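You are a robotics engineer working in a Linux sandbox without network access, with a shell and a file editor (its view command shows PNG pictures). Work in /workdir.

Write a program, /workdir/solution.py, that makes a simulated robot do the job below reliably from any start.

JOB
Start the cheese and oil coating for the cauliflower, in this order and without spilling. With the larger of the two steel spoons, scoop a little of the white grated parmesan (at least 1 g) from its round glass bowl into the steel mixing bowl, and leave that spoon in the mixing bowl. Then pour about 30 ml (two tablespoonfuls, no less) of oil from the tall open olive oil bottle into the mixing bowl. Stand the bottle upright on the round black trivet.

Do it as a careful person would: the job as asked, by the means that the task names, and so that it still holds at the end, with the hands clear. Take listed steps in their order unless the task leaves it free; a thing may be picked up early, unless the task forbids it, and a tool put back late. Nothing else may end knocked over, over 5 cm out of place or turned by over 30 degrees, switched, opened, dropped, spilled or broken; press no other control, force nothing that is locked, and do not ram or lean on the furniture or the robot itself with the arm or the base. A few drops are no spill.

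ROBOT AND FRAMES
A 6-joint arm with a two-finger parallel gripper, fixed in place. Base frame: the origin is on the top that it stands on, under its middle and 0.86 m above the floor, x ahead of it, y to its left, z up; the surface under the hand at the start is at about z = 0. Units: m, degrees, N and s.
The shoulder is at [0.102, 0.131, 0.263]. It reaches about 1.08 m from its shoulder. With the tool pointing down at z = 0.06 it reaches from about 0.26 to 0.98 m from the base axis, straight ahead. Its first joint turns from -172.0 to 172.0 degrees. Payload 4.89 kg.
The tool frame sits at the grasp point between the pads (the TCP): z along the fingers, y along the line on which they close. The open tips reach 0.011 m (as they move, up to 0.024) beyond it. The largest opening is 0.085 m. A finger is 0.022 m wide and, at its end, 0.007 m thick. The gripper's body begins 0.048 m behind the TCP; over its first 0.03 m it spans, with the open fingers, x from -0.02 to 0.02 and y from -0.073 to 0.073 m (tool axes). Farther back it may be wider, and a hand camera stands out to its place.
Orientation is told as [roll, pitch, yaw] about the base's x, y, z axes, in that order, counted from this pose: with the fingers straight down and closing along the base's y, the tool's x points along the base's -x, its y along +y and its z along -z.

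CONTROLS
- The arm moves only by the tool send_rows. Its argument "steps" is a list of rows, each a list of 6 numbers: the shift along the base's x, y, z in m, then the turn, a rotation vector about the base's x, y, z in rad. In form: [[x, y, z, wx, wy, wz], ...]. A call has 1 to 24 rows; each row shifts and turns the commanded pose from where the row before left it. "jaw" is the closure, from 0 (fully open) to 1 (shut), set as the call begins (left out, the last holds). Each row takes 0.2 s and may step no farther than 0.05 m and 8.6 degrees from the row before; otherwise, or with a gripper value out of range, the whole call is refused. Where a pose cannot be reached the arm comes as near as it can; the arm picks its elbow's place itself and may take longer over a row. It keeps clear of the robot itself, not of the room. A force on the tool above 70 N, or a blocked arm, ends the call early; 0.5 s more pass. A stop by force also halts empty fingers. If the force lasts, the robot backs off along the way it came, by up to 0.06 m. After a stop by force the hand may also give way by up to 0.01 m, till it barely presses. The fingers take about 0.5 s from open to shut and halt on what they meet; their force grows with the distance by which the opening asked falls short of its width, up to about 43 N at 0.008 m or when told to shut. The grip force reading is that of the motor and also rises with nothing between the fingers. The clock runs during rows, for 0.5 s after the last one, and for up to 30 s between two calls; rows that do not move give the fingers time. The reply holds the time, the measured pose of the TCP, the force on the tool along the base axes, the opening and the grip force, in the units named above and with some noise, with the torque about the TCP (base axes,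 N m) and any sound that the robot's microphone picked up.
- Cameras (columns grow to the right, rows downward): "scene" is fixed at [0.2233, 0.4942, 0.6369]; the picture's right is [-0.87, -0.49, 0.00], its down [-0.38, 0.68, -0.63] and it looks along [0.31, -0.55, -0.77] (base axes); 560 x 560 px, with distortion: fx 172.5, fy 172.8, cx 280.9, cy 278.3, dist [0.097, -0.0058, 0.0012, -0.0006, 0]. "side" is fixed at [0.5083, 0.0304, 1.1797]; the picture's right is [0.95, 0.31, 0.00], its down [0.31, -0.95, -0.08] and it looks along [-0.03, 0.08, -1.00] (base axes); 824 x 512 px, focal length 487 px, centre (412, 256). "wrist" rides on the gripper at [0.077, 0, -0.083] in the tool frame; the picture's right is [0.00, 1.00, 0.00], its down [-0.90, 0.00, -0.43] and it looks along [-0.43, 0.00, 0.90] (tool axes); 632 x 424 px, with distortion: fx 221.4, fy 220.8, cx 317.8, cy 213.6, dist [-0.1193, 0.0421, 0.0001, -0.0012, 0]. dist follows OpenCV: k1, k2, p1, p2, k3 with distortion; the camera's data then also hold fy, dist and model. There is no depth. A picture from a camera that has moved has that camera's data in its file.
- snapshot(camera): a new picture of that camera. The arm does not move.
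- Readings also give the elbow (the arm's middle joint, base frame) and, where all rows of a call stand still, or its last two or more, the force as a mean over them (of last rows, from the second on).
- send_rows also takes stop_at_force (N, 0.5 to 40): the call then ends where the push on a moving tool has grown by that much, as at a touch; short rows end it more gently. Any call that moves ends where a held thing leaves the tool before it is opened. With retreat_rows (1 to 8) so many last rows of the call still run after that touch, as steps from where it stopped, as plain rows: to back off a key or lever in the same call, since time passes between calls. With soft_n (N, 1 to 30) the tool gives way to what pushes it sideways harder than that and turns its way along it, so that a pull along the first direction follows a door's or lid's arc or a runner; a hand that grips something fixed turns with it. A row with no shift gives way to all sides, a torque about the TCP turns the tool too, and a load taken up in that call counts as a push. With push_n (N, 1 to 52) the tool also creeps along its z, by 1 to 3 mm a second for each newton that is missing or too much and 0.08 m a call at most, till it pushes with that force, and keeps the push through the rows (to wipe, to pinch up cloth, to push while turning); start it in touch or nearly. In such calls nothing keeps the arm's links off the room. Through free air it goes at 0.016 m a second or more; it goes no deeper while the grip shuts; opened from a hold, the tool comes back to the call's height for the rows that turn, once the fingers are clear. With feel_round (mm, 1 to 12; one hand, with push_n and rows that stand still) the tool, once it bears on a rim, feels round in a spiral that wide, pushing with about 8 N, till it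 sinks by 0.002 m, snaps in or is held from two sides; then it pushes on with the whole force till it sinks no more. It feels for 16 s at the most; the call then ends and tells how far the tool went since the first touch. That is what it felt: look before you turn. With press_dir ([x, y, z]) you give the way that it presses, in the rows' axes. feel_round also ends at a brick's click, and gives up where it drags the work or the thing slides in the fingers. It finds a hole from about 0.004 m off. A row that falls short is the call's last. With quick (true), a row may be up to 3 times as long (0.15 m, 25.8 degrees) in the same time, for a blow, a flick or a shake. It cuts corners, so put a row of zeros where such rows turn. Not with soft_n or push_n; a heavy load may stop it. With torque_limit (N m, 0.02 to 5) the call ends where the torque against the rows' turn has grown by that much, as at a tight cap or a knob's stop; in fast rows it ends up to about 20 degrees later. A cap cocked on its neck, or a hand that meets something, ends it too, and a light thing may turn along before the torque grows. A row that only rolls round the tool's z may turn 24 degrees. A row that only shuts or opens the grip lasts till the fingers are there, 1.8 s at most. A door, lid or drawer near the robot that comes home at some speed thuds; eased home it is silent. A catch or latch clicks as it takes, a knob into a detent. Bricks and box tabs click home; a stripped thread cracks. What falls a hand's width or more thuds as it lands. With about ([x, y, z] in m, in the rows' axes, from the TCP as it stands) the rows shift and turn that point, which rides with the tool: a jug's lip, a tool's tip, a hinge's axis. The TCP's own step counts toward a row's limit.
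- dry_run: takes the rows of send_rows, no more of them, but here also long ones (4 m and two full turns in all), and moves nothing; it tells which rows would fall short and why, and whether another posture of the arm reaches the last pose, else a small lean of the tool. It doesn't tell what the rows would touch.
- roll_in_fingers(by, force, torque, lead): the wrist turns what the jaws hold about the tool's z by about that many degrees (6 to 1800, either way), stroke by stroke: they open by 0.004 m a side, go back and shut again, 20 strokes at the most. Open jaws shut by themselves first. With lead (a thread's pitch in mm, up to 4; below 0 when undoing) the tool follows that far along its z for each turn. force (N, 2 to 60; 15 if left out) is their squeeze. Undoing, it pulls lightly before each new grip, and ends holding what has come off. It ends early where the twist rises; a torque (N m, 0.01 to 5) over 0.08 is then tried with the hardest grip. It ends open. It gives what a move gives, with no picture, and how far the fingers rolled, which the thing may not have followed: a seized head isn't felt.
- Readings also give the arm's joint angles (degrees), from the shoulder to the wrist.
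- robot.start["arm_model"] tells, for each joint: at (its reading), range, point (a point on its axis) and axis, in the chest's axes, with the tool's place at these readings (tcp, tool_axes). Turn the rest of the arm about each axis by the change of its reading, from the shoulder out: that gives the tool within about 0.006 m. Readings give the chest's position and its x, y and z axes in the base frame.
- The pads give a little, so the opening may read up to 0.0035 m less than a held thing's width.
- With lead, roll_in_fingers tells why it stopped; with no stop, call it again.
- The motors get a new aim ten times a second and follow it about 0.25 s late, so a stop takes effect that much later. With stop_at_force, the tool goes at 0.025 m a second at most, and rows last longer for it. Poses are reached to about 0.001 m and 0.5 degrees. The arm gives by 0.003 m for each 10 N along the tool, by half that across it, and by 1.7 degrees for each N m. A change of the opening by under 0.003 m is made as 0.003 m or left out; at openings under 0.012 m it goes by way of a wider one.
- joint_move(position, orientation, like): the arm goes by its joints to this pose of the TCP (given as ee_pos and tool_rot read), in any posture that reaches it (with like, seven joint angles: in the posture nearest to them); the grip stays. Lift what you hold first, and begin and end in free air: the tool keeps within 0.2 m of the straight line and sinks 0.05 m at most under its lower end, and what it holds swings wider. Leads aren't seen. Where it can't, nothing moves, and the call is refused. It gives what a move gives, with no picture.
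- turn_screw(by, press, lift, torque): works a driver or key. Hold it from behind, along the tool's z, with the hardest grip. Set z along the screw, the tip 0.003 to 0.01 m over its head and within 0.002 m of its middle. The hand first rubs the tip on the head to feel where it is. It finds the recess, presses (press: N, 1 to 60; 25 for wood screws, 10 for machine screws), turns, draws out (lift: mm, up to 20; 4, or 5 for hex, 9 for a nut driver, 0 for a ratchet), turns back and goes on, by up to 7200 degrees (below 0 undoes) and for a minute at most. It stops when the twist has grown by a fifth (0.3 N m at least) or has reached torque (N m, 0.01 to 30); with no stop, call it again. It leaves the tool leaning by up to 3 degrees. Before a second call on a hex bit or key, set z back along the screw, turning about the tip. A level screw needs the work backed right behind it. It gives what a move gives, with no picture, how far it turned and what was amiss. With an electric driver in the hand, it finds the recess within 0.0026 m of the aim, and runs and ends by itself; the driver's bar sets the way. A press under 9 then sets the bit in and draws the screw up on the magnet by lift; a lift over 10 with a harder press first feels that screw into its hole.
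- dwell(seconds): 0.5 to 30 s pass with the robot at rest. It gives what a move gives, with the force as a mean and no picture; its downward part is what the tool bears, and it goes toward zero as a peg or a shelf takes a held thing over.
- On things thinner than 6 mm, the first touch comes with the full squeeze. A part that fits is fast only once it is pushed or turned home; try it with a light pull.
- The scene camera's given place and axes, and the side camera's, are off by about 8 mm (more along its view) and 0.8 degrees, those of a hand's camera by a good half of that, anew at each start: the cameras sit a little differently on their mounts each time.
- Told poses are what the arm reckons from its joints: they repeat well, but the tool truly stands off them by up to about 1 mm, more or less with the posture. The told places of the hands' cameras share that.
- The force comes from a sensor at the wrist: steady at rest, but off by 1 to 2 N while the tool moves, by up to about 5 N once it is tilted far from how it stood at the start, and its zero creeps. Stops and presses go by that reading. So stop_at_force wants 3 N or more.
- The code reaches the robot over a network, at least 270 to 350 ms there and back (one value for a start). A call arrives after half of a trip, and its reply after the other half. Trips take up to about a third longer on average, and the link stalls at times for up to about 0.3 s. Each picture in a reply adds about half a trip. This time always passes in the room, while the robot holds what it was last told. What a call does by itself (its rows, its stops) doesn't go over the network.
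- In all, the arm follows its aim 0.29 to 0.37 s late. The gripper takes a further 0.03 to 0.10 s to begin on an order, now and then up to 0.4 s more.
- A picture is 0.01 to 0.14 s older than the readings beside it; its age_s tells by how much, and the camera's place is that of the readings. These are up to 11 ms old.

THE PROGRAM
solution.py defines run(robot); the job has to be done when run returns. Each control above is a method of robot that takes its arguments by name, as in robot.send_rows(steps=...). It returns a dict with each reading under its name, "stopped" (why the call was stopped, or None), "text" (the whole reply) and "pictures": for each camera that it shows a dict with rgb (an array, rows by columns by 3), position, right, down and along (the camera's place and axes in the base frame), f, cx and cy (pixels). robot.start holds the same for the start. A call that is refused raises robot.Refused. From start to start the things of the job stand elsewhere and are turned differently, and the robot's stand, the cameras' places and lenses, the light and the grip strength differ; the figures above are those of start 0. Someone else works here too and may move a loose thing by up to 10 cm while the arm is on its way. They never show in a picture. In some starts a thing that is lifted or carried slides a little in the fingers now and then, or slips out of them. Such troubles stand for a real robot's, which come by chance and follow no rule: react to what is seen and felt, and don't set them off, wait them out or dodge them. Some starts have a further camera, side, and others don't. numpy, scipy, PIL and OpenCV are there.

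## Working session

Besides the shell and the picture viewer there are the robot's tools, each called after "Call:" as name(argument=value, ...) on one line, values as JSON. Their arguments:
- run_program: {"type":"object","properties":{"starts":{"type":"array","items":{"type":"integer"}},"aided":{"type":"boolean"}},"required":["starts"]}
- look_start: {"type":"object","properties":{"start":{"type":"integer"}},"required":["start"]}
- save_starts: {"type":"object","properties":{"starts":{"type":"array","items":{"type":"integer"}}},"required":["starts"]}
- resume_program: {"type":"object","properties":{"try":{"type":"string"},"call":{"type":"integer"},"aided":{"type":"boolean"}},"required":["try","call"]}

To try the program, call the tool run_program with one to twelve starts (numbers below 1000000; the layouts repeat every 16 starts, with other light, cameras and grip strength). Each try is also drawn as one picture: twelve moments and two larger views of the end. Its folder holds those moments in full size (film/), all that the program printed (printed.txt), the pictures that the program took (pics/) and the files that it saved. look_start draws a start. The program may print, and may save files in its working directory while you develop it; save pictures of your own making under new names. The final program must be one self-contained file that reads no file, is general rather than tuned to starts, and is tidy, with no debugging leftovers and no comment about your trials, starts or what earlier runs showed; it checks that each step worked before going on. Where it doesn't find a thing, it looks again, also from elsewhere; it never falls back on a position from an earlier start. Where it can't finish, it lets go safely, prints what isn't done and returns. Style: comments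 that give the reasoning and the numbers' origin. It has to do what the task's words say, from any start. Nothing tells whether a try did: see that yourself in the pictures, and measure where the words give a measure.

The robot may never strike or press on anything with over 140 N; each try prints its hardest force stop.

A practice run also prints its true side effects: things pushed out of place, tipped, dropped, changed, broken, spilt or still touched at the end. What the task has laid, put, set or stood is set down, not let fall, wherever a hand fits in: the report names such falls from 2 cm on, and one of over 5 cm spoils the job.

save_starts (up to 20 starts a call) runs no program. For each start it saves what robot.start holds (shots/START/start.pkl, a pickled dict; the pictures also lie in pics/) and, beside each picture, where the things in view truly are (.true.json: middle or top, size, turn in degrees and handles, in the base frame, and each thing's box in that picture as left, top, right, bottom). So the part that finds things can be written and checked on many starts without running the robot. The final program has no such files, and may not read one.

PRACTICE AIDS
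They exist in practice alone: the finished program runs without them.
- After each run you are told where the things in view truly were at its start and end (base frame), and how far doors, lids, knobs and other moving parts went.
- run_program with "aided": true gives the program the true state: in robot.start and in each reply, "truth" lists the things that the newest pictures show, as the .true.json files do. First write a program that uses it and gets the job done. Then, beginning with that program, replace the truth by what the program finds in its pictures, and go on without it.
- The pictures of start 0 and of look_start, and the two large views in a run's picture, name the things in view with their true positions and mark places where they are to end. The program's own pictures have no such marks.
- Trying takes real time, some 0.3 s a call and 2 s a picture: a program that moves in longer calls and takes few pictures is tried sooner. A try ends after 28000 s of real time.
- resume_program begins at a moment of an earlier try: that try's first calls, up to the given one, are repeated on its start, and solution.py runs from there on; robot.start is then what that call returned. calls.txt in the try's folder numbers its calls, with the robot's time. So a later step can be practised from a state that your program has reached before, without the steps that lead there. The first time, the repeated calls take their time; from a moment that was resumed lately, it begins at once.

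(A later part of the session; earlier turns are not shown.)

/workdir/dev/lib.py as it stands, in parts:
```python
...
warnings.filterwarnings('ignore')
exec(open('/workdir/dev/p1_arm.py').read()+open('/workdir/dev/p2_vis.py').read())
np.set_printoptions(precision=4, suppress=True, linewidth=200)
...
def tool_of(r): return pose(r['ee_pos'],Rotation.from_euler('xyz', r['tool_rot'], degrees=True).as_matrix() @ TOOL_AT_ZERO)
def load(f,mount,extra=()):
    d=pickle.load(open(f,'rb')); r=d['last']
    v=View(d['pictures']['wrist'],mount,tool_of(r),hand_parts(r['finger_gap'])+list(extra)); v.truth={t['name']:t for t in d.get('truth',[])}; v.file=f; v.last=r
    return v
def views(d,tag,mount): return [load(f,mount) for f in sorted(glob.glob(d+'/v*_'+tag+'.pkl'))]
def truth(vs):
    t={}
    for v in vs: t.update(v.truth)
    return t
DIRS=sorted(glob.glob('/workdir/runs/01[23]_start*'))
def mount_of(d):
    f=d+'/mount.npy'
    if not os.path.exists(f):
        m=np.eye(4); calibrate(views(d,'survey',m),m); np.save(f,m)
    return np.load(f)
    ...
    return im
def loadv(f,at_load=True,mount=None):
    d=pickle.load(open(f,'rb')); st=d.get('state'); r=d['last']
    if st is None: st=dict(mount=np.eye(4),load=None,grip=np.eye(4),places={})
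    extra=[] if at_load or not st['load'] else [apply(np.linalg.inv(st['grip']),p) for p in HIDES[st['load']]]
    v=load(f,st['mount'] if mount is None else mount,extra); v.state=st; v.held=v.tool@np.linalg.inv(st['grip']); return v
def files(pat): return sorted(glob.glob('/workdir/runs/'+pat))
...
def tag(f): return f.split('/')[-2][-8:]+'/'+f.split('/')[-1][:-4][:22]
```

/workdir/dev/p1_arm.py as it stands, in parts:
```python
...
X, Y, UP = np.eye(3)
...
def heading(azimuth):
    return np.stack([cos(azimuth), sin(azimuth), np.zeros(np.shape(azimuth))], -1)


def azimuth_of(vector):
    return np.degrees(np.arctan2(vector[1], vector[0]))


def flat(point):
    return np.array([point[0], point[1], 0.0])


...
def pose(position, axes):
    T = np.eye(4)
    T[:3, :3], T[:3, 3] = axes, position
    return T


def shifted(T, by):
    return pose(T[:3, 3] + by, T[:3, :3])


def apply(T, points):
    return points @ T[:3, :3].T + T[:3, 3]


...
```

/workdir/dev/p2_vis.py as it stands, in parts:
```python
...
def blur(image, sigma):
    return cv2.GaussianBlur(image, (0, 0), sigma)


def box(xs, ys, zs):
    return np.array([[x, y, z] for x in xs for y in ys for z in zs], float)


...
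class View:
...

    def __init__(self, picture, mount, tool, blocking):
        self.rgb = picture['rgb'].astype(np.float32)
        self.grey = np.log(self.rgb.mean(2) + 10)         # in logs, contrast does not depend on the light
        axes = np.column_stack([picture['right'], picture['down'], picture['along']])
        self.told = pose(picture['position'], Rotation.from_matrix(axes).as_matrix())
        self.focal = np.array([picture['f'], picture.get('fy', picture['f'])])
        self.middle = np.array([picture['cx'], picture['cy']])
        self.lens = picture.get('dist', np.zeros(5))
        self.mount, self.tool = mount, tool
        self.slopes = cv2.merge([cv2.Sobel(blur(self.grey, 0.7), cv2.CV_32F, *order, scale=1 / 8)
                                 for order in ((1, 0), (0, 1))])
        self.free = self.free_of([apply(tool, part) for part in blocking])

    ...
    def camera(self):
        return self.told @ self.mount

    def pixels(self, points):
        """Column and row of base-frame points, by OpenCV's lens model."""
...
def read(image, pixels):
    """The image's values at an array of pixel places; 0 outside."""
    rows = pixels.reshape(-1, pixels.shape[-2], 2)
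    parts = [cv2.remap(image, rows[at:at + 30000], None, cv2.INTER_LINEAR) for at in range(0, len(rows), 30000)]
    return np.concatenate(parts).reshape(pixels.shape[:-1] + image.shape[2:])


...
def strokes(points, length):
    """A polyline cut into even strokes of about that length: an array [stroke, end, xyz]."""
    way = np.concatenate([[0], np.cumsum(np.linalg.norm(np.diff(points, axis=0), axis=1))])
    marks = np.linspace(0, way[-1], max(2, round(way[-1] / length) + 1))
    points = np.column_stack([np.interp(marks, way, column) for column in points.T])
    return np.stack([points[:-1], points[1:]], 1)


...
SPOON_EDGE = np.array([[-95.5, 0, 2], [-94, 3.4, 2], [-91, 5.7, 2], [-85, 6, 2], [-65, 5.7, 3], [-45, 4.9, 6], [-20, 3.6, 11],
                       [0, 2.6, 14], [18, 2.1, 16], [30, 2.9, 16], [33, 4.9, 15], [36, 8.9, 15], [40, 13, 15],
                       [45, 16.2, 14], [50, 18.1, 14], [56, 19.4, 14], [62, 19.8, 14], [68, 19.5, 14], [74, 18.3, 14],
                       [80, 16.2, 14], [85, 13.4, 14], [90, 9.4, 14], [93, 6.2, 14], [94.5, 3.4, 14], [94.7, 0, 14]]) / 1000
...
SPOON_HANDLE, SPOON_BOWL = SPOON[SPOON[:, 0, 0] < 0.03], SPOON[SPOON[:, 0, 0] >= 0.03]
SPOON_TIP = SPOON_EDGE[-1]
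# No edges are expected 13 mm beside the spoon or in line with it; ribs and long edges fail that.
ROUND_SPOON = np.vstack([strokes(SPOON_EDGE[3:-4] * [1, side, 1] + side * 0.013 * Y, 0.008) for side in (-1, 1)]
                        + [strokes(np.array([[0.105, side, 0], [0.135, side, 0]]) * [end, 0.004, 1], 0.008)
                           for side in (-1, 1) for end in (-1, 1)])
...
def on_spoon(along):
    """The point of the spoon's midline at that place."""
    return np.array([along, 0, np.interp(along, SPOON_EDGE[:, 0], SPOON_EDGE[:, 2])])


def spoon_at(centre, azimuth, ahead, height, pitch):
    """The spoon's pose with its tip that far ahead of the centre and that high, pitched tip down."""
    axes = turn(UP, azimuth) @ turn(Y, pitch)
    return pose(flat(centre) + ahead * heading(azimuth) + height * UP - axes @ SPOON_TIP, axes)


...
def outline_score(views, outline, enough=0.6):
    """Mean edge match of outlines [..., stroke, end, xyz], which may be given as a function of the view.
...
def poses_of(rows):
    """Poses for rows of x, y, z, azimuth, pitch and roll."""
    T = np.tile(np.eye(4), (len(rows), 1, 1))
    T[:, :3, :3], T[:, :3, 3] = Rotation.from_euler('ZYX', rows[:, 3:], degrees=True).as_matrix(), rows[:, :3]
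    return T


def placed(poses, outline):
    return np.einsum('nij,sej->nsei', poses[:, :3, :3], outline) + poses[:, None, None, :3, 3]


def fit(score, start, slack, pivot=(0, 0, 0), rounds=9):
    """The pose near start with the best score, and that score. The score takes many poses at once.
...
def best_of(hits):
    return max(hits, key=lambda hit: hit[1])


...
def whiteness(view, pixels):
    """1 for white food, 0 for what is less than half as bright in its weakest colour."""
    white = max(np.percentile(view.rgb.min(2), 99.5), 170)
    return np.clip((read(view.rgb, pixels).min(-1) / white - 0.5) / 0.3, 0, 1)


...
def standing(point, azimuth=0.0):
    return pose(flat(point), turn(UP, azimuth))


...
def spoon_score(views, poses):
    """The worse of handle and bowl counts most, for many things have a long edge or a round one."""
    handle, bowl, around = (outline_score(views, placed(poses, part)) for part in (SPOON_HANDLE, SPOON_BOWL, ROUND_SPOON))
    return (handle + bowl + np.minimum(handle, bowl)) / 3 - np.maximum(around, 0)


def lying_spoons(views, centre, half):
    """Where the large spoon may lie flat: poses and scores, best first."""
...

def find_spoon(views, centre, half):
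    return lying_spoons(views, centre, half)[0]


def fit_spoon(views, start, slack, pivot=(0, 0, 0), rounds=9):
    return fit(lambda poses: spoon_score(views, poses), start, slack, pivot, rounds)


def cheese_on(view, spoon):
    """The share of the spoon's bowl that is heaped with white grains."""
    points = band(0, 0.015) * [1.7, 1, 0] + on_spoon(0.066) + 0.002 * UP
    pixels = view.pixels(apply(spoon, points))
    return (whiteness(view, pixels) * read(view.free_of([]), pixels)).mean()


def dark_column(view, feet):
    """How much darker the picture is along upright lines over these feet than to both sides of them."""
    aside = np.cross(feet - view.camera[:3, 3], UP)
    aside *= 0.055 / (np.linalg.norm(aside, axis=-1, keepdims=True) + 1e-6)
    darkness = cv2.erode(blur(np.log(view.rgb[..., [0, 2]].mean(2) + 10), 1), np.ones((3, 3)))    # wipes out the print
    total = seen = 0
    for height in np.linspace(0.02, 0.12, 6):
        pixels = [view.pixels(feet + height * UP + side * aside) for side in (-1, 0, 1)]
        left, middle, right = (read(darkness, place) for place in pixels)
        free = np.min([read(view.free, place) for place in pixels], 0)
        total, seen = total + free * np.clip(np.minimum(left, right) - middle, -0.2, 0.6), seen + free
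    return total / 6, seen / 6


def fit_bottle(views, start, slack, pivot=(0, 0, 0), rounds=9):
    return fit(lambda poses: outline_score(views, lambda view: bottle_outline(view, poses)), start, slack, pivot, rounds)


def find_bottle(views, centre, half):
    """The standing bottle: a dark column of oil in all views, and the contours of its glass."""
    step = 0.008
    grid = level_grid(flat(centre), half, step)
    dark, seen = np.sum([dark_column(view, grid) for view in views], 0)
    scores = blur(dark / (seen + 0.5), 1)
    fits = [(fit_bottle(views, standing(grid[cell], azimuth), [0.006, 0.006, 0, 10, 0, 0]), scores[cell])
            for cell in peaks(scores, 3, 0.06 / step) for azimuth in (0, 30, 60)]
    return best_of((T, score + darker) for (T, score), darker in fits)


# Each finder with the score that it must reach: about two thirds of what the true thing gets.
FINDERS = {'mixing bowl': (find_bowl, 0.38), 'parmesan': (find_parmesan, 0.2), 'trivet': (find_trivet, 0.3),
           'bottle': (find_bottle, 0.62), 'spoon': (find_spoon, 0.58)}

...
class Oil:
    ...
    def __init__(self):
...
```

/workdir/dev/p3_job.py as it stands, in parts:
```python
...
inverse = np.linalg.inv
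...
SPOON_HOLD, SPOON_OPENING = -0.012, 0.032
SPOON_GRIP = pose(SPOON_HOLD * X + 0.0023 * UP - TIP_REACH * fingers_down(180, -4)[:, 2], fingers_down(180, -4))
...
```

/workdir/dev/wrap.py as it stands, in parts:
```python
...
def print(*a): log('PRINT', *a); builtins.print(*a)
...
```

View /workdir/pics/m.png

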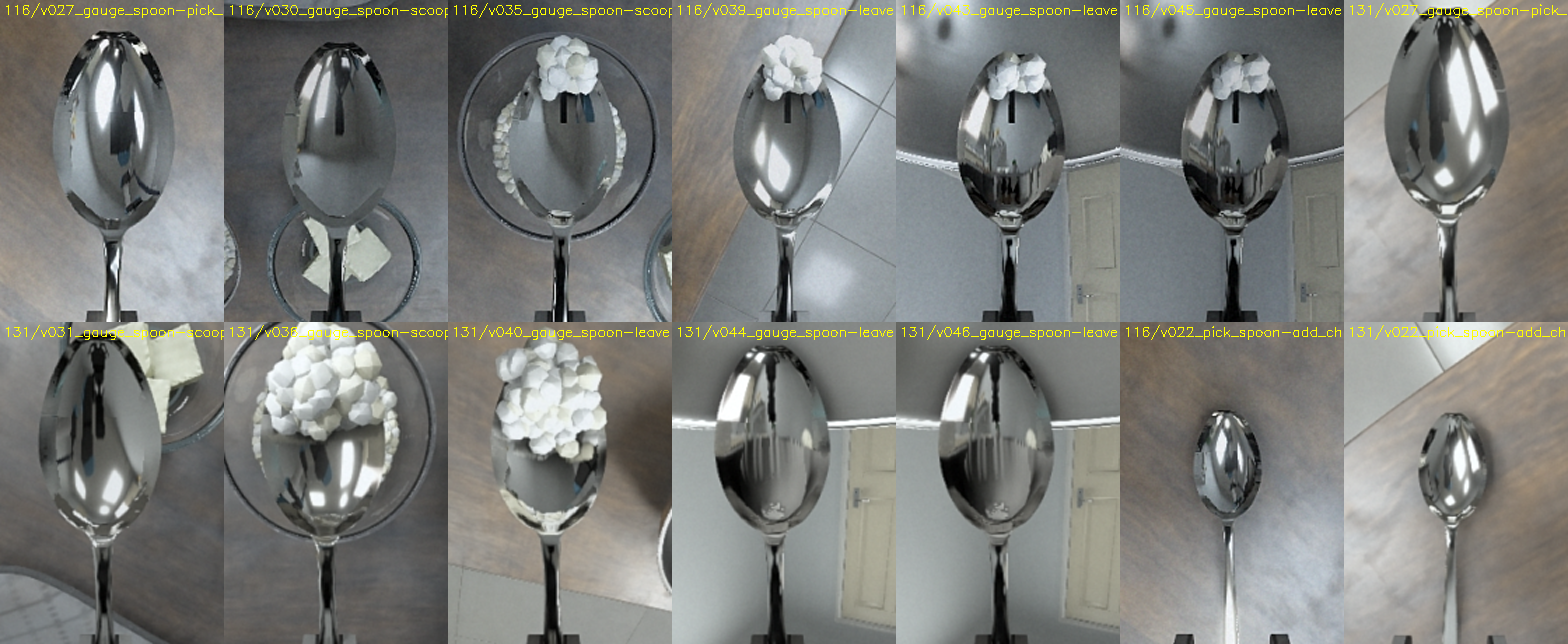

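```bash
cd /workdir/dev; cp p2_vis.py p2_vis_v2.py; cp p3_job.py p3_job_v1.py; python3 - <<'E'
s=open('p2_vis.py').read()
s=s.replace('''    def __init__(self, picture, mount, tool, blocking):
''','''    def __init__(self, picture, mount, tool, blocking, softness=0.7):
''')
s=s.replace('''cv2.Sobel(blur(self.grey, 0.7), cv2.CV_32F, *order, scale=1 / 8)''','''cv2.Sobel(blur(self.grey, softness), cv2.CV_32F, *order, scale=softness / 5.6)''')
s=s.replace('''SPOON_TIP = SPOON_EDGE[-1]
''','''SPOON_FRONT = strokes(np.vstack([SPOON_EDGE[8:], SPOON_EDGE[-2:7:-1] * [1, -1, 1]]), 0.002)    # what shows of it when held
SPOON_TIP = SPOON_EDGE[-1]
# How it rests with its handle on a bowl's rim: the tip's m past the middle and over the table, and the pitch.
LEANING = {'mixing bowl': (0.02, 0.008, 43), 'parmesan': (0.015, 0.018, 22)}
''')
a=s.index('def find_spoon('); b=s.index('def dark_column')
s=s[:a]+'''def fit_spoon(views, start, slack, pivot=(0, 0, 0), rounds=9):
    return fit(lambda poses: spoon_score(views, poses), start, slack, pivot, rounds)


def leaning_spoon(views, name, bowl):
    """The spoon as it leans in a bowl, by its handle alone: cheese and reflections hide the rest."""
    def score(poses):
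        return outline_score(views, placed(poses, SPOON_HANDLE)) - np.maximum(
            outline_score(views, placed(poses, ROUND_SPOON[ROUND_SPOON[:, 0, 0] < -0.02])), 0)

    aside = np.array([spoon_at(side * Y, 0, *LEANING[name]) for side in np.arange(-0.024, 0.025, 0.002)])
    poses = (poses_of(box(*flat(bowl)[:, None]).repeat(240, 0) @ np.eye(3, 6) + np.outer(np.arange(0, 360, 1.5), np.eye(6)[3]))[:, None]
             @ aside).reshape(-1, 4, 4)
    starts = poses[np.argsort(-score(poses))[:6]]
    return best_of(fit(score, T, [0.006, 0.001, 0.002, 1, 3, 0], on_spoon(-0.02), rounds=7) for T in starts)


def spoon_in_space(views, guess):
    """The spoon's whole pose from two views, for one that has fallen may lie tilted on other things.

    The first view leaves the height open, so poses along its line of sight are tried.
    """
    ray = views[0].camera[:3, 3] - guess[:3, 3]
    tilts = poses_of(np.outer(np.arange(-24, 25, 4), np.eye(6)[4]))
    poses = np.concatenate([shifted(guess, rise * ray / ray[2]) @ tilts for rise in np.arange(-0.012, 0.05, 0.002)])
    starts = poses[np.argsort(-spoon_score(views, poses))[:4]]
    free, score = best_of(fit_spoon(views, T, [0.003, 0.002, 0.002, 1.5, 2, 8]) for T in starts)
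    lying = fit_spoon(views, standing(guess[:3, 3], azimuth_of(guess[:3, 0])), [0.003, 0.003, 0, 2, 0, 0])
    return best_of([lying, (free, 0.85 * score)])         # three more freedoms always fit a little better


def held_spoon(view, taken, last, pivot):
    """The spoon's pose in the pads, which let it slide by 20 mm and pitch by 25 degrees from how it was taken.

    Sliding in looks much like pitching down, so a pose near the last one is preferred.
    """
    def score(poses):
        drift = np.linalg.norm(poses[:, :3, :3] @ SPOON_TIP + poses[:, :3, 3] - apply(last, SPOON_TIP), axis=1)
        return outline_score([view], placed(poses, SPOON_FRONT)) - 2 * drift

    rows = box(np.arange(-0.02, 0.021, 0.0015), np.arange(-0.002, 0.0021, 0.001), np.arange(-25, 25.1, 1.2))
    pads = pose(pivot, np.eye(3))
    poses = taken @ pads @ poses_of(rows @ np.eye(6)[[0, 1, 4]]) @ np.linalg.inv(pads)
    starts = poses[np.argsort(-score(poses))[:4]]
    return best_of(fit(score, T, [0.001, 0.0004, 0, 0.2, 0.7, 0], pivot, rounds=5) for T in starts)


def heap_on(view, spoon):
    """How much of the spoon's length (m) is heaped from side to side; its highlights are narrower."""
    places = np.arange(0.04, 0.094, 0.001)
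    halves = np.minimum(0.75 * np.interp(places, *SPOON_EDGE.T[:2]), 0.013)
    points = np.array([on_spoon(along) + 0.003 * UP + np.linspace(-half, half, 15)[:, None] * Y
                       for along, half in zip(places, halves)])
    return 0.001 * np.sum(whiteness(view, view.pixels(apply(spoon, points))).mean(1) > 0.7)


'''+s[b:]
s=s.replace("""           'bottle': (find_bottle, 0.62), 'spoon': (find_spoon, 0.58)}""","""           'bottle': (find_bottle, 0.62)}""")
open('p2_vis.py','w').write(s)
l=open('lib.py').read()
l=l.replace("def load(f,mount,extra=()):","def load(f,mount,extra=(),soft=.7):").replace("+list(extra)); v.truth","+list(extra),soft); v.truth").replace("def loadv(f,at_load=True,mount=None):","def loadv(f,at_load=True,mount=None,soft=.7):").replace("else mount,extra); v.state","else mount,extra,soft); v.state")
l+='''
def serr(T,v,name='spoon'):
    t=v.truth.get(name)
    if not t: return '-'
    e=Rotation.from_matrix(T[:3,:3]).as_euler('ZYX',degrees=True)
    return 'err%s ypr %.0f,%.0f,%.0f/%s,%s'%(np.round(1e3*(apply(T,np.array([0,0,t['size'][2]/2 if name!='spoon' else .009]))-t['centre'])).astype(int),*e,t.get('yaw'),t.get('tilt'))
'''
open('lib.py','w').write(l)
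E
cat > t19.py <<'E'
from lib import *
exec(open('p3_job.py').read())
last=None
for f in files('014_start1*/v*gauge_spoon*.pkl'):
    v=loadv(f,soft=1.2); nom=v.tool@inverse(SPOON_GRIP)
    if 'pick' in f: g=SPOON_GRIP
    t=time.time(); T,sc=held_spoon(v,nom,v.tool@inverse(g),on_spoon(SPOON_HOLD)); g=inverse(T)@v.tool
    print(tag(f),'%.2f'%sc,serr(T,v),'heap %d'%(1000*heap_on(v,T)),'cpu %.1f'%(time.time()-t))
for f in files('014_start1*/v022_pick_spoon*.pkl'):
    for soft in (.7,1.2):
        v=loadv(f,soft=soft); T0=v.state['places']['spoon']
        T,sc=fit_spoon([v],T0,[.0015,.0015,0,1,0,0]); print(tag(f),soft,'%.2f'%sc,serr(T,v),' displaced',[round(float(fit_spoon([v],shifted(T0,d*heading(a)),[.0015,.0015,0,1,0,0])[1]),2) for d,a in ((.015,0),(.015,90),(.03,45),(.03,135),(.05,200))])
for f in files('014_start1*/v05*locate-leave*.pkl'):
    v=loadv(f); t=time.time(); T,sc=leaning_spoon([v],'mixing bowl',v.truth['small mixing bowl']['centre']); print(tag(f),'%.2f'%sc,serr(T,v),'cpu %.1f'%(time.time()-t))
for d in DIRS:
    m=mount_of(d); out=''
    for tg,n,tn in (('small*','mixing bowl','small mixing bowl'),('parmesan*','parmesan','parmesan bowl')):
        for v in views(d,tg,m): out+=' %s %.2f'%(n[:4],leaning_spoon([v],n,v.truth[tn]['centre'])[1])
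    vs=views(d,'spoon',m)
    if len(vs)>1:
        H=lying_spoons(vs[:1],flat(vs[0].truth['spoon']['centre']),.2); T,sc=spoon_in_space(vs,H[0][0]); out+=' | %.2f %.2f space %.2f %s  2nd %.2f'%(H[0][1],H[1][1],sc,serr(T,vs[0]),spoon_in_space(vs,H[1][0])[1])
    print(d[-3:],out)
E
python3 t19.py
```

```text
start116/v027_gauge_spoon-pick_ 0.57 err[0 2 1] ypr 132,2,0/132.0,2 heap 0 cpu 0.6
start116/v030_gauge_spoon-scoop 0.47 err[1 2 1] ypr 88,5,-0/88.0,3 heap 0 cpu 0.5
start116/v035_gauge_spoon-scoop 0.33 err[ 3 -3  5] ypr 120,-8,0/119.0,5 heap 7 cpu 0.5
start116/v039_gauge_spoon-leave 0.40 err[ 1 -1  2] ypr 28,6,-0/28.0,4 heap 10 cpu 0.5
start116/v043_gauge_spoon-leave 0.51 err[3 1 0] ypr 57,75,-3/54.0,73 heap 4 cpu 0.5
start116/v045_gauge_spoon-leave 0.52 err[ 3  2 -1] ypr 58,75,-2/55.0,73 heap 3 cpu 0.5
start131/v027_gauge_spoon-pick_ 0.57 err[ 1 -1  1] ypr -124,1,-0/-124.0,1 heap 1 cpu 0.5
start131/v031_gauge_spoon-scoop 0.55 err[0 1 2] ypr -61,3,-0/-61.0,4 heap 0 cpu 0.5
start131/v036_gauge_spoon-scoop 0.37 err[ 1 -3  1] ypr -92,1,-0/-90.0,7 heap 17 cpu 0.5
start131/v040_gauge_spoon-leave 0.34 err[-2  1  2] ypr 105,22,-0/106.0,23 heap 23 cpu 0.5
start131/v044_gauge_spoon-leave 0.55 err[ 1  2 -1] ypr -120,87,-179/-137.0,92 heap 0 cpu 0.5
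start131/v046_gauge_spoon-leave 0.55 err[ 0  2 -1] ypr -118,87,-177/-137.0,92 heap 0 cpu 0.5
start116/v022_pick_spoon-add_ch 0.7 0.42 err[0 2 0] ypr 132,0,0/131.0,0  displaced [0.12, 0.17, 0.03, 0.12, 0.02]
start116/v022_pick_spoon-add_ch 1.2 0.41 err[-1  0  0] ypr 130,0,0/131.0,0  displaced [0.17, 0.27, 0.02, 0.16, 0.01]
start131/v022_pick_spoon-add_ch 0.7 0.44 err[0 0 0] ypr -123,0,0/-124.0,0  displaced [0.12, 0.23, 0.12, 0.01, 0.08]
start131/v022_pick_spoon-add_ch 1.2 0.44 err[-1 -1  0] ypr -123,0,0/-124.0,0  displaced [0.09, 0.25, 0.11, 0.01, 0.1]
start116/v051_locate-leave_in_b 0.50 err[ 2  5 -1] ypr 51,51,1/55.0,40 cpu 0.8
start131/v052_locate-leave_in_b 0.56 err[ -6 -16   9] ypr 60,37,-0/62.0,37 cpu 0.7
100  mixi 0.09 parm 0.17 | 0.81 0.43 space 0.39 err[0 1 0] ypr 131,0,0/131.0,0  2nd 0.18
101  mixi 0.15 parm 0.19 | 0.94 0.39 space 0.42 err[-1 -1  0] ypr -79,0,0/-80.0,0  2nd 0.21
102  mixi 0.08 parm 0.19 | 0.92 0.36 space 0.35 err[-1  0  0] ypr -119,0,0/-119.0,0  2nd 0.09
103  mixi 0.10 parm 0.21 | 0.97 0.38 space 0.46 err[-1 -1  0] ypr -97,0,0/-97.0,0  2nd 0.23
104  mixi 0.10 parm 0.21 | 0.82 0.48 space 0.33 err[-3 -2  0] ypr 47,0,0/45.0,0  2nd 0.16
105  mixi 0.15 parm 0.19 | 0.90 0.52 space 0.40 err[ 1 -1  0] ypr -66,0,0/-65.0,0  2nd 0.21
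106  mixi 0.11 parm 0.19 | 1.05 0.27 space 0.38 err[3 1 0] ypr 19,0,0/20.0,0  2nd 0.09
107  mixi 0.12 parm 0.18 | 0.99 0.50 space 0.41 err[-1  0  0] ypr -122,0,0/-123.0,0  2nd 0.20
108  mixi 0.08 parm 0.17 | 0.88 0.41 space 0.41 err[0 0 0] ypr -23,0,0/-23.0,0  2nd 0.19
109  mixi 0.10 parm 0.16 | 1.05 0.38 space 0.46 err[-1  0  0] ypr -136,0,0/-136.0,0  2nd 0.18
110  mixi 0.09 parm 0.17 | 0.84 0.43 space 0.39 err[-2  0  0] ypr 138,0,0/139.0,0  2nd 0.15
111  mixi 0.16 parm 0.19 | 0.93 0.42 space 0.45 err[0 0 0] ypr 27,0,0/27.0,0  2nd 0.21
112  mixi 0.12 parm 0.19 | 0.82 0.54 space 0.37 err[-1 -1  0] ypr -167,0,0/-167.0,0  2nd 0.14
113  mixi 0.11 parm 0.19 | 0.95 0.44 space 0.47 err[-1  1  0] ypr -54,0,0/-54.0,0  2nd 0.34
114  mixi 0.14 parm 0.26 | 1.00 0.58 space 0.45 err[2 0 0] ypr -9,0,0/-9.0,0  2nd 0.17
115  mixi 0.11 parm 0.24 | 0.91 0.34 space 0.36 err[-1  0  0] ypr -124,0,0/-124.0,0  2nd 0.13
```

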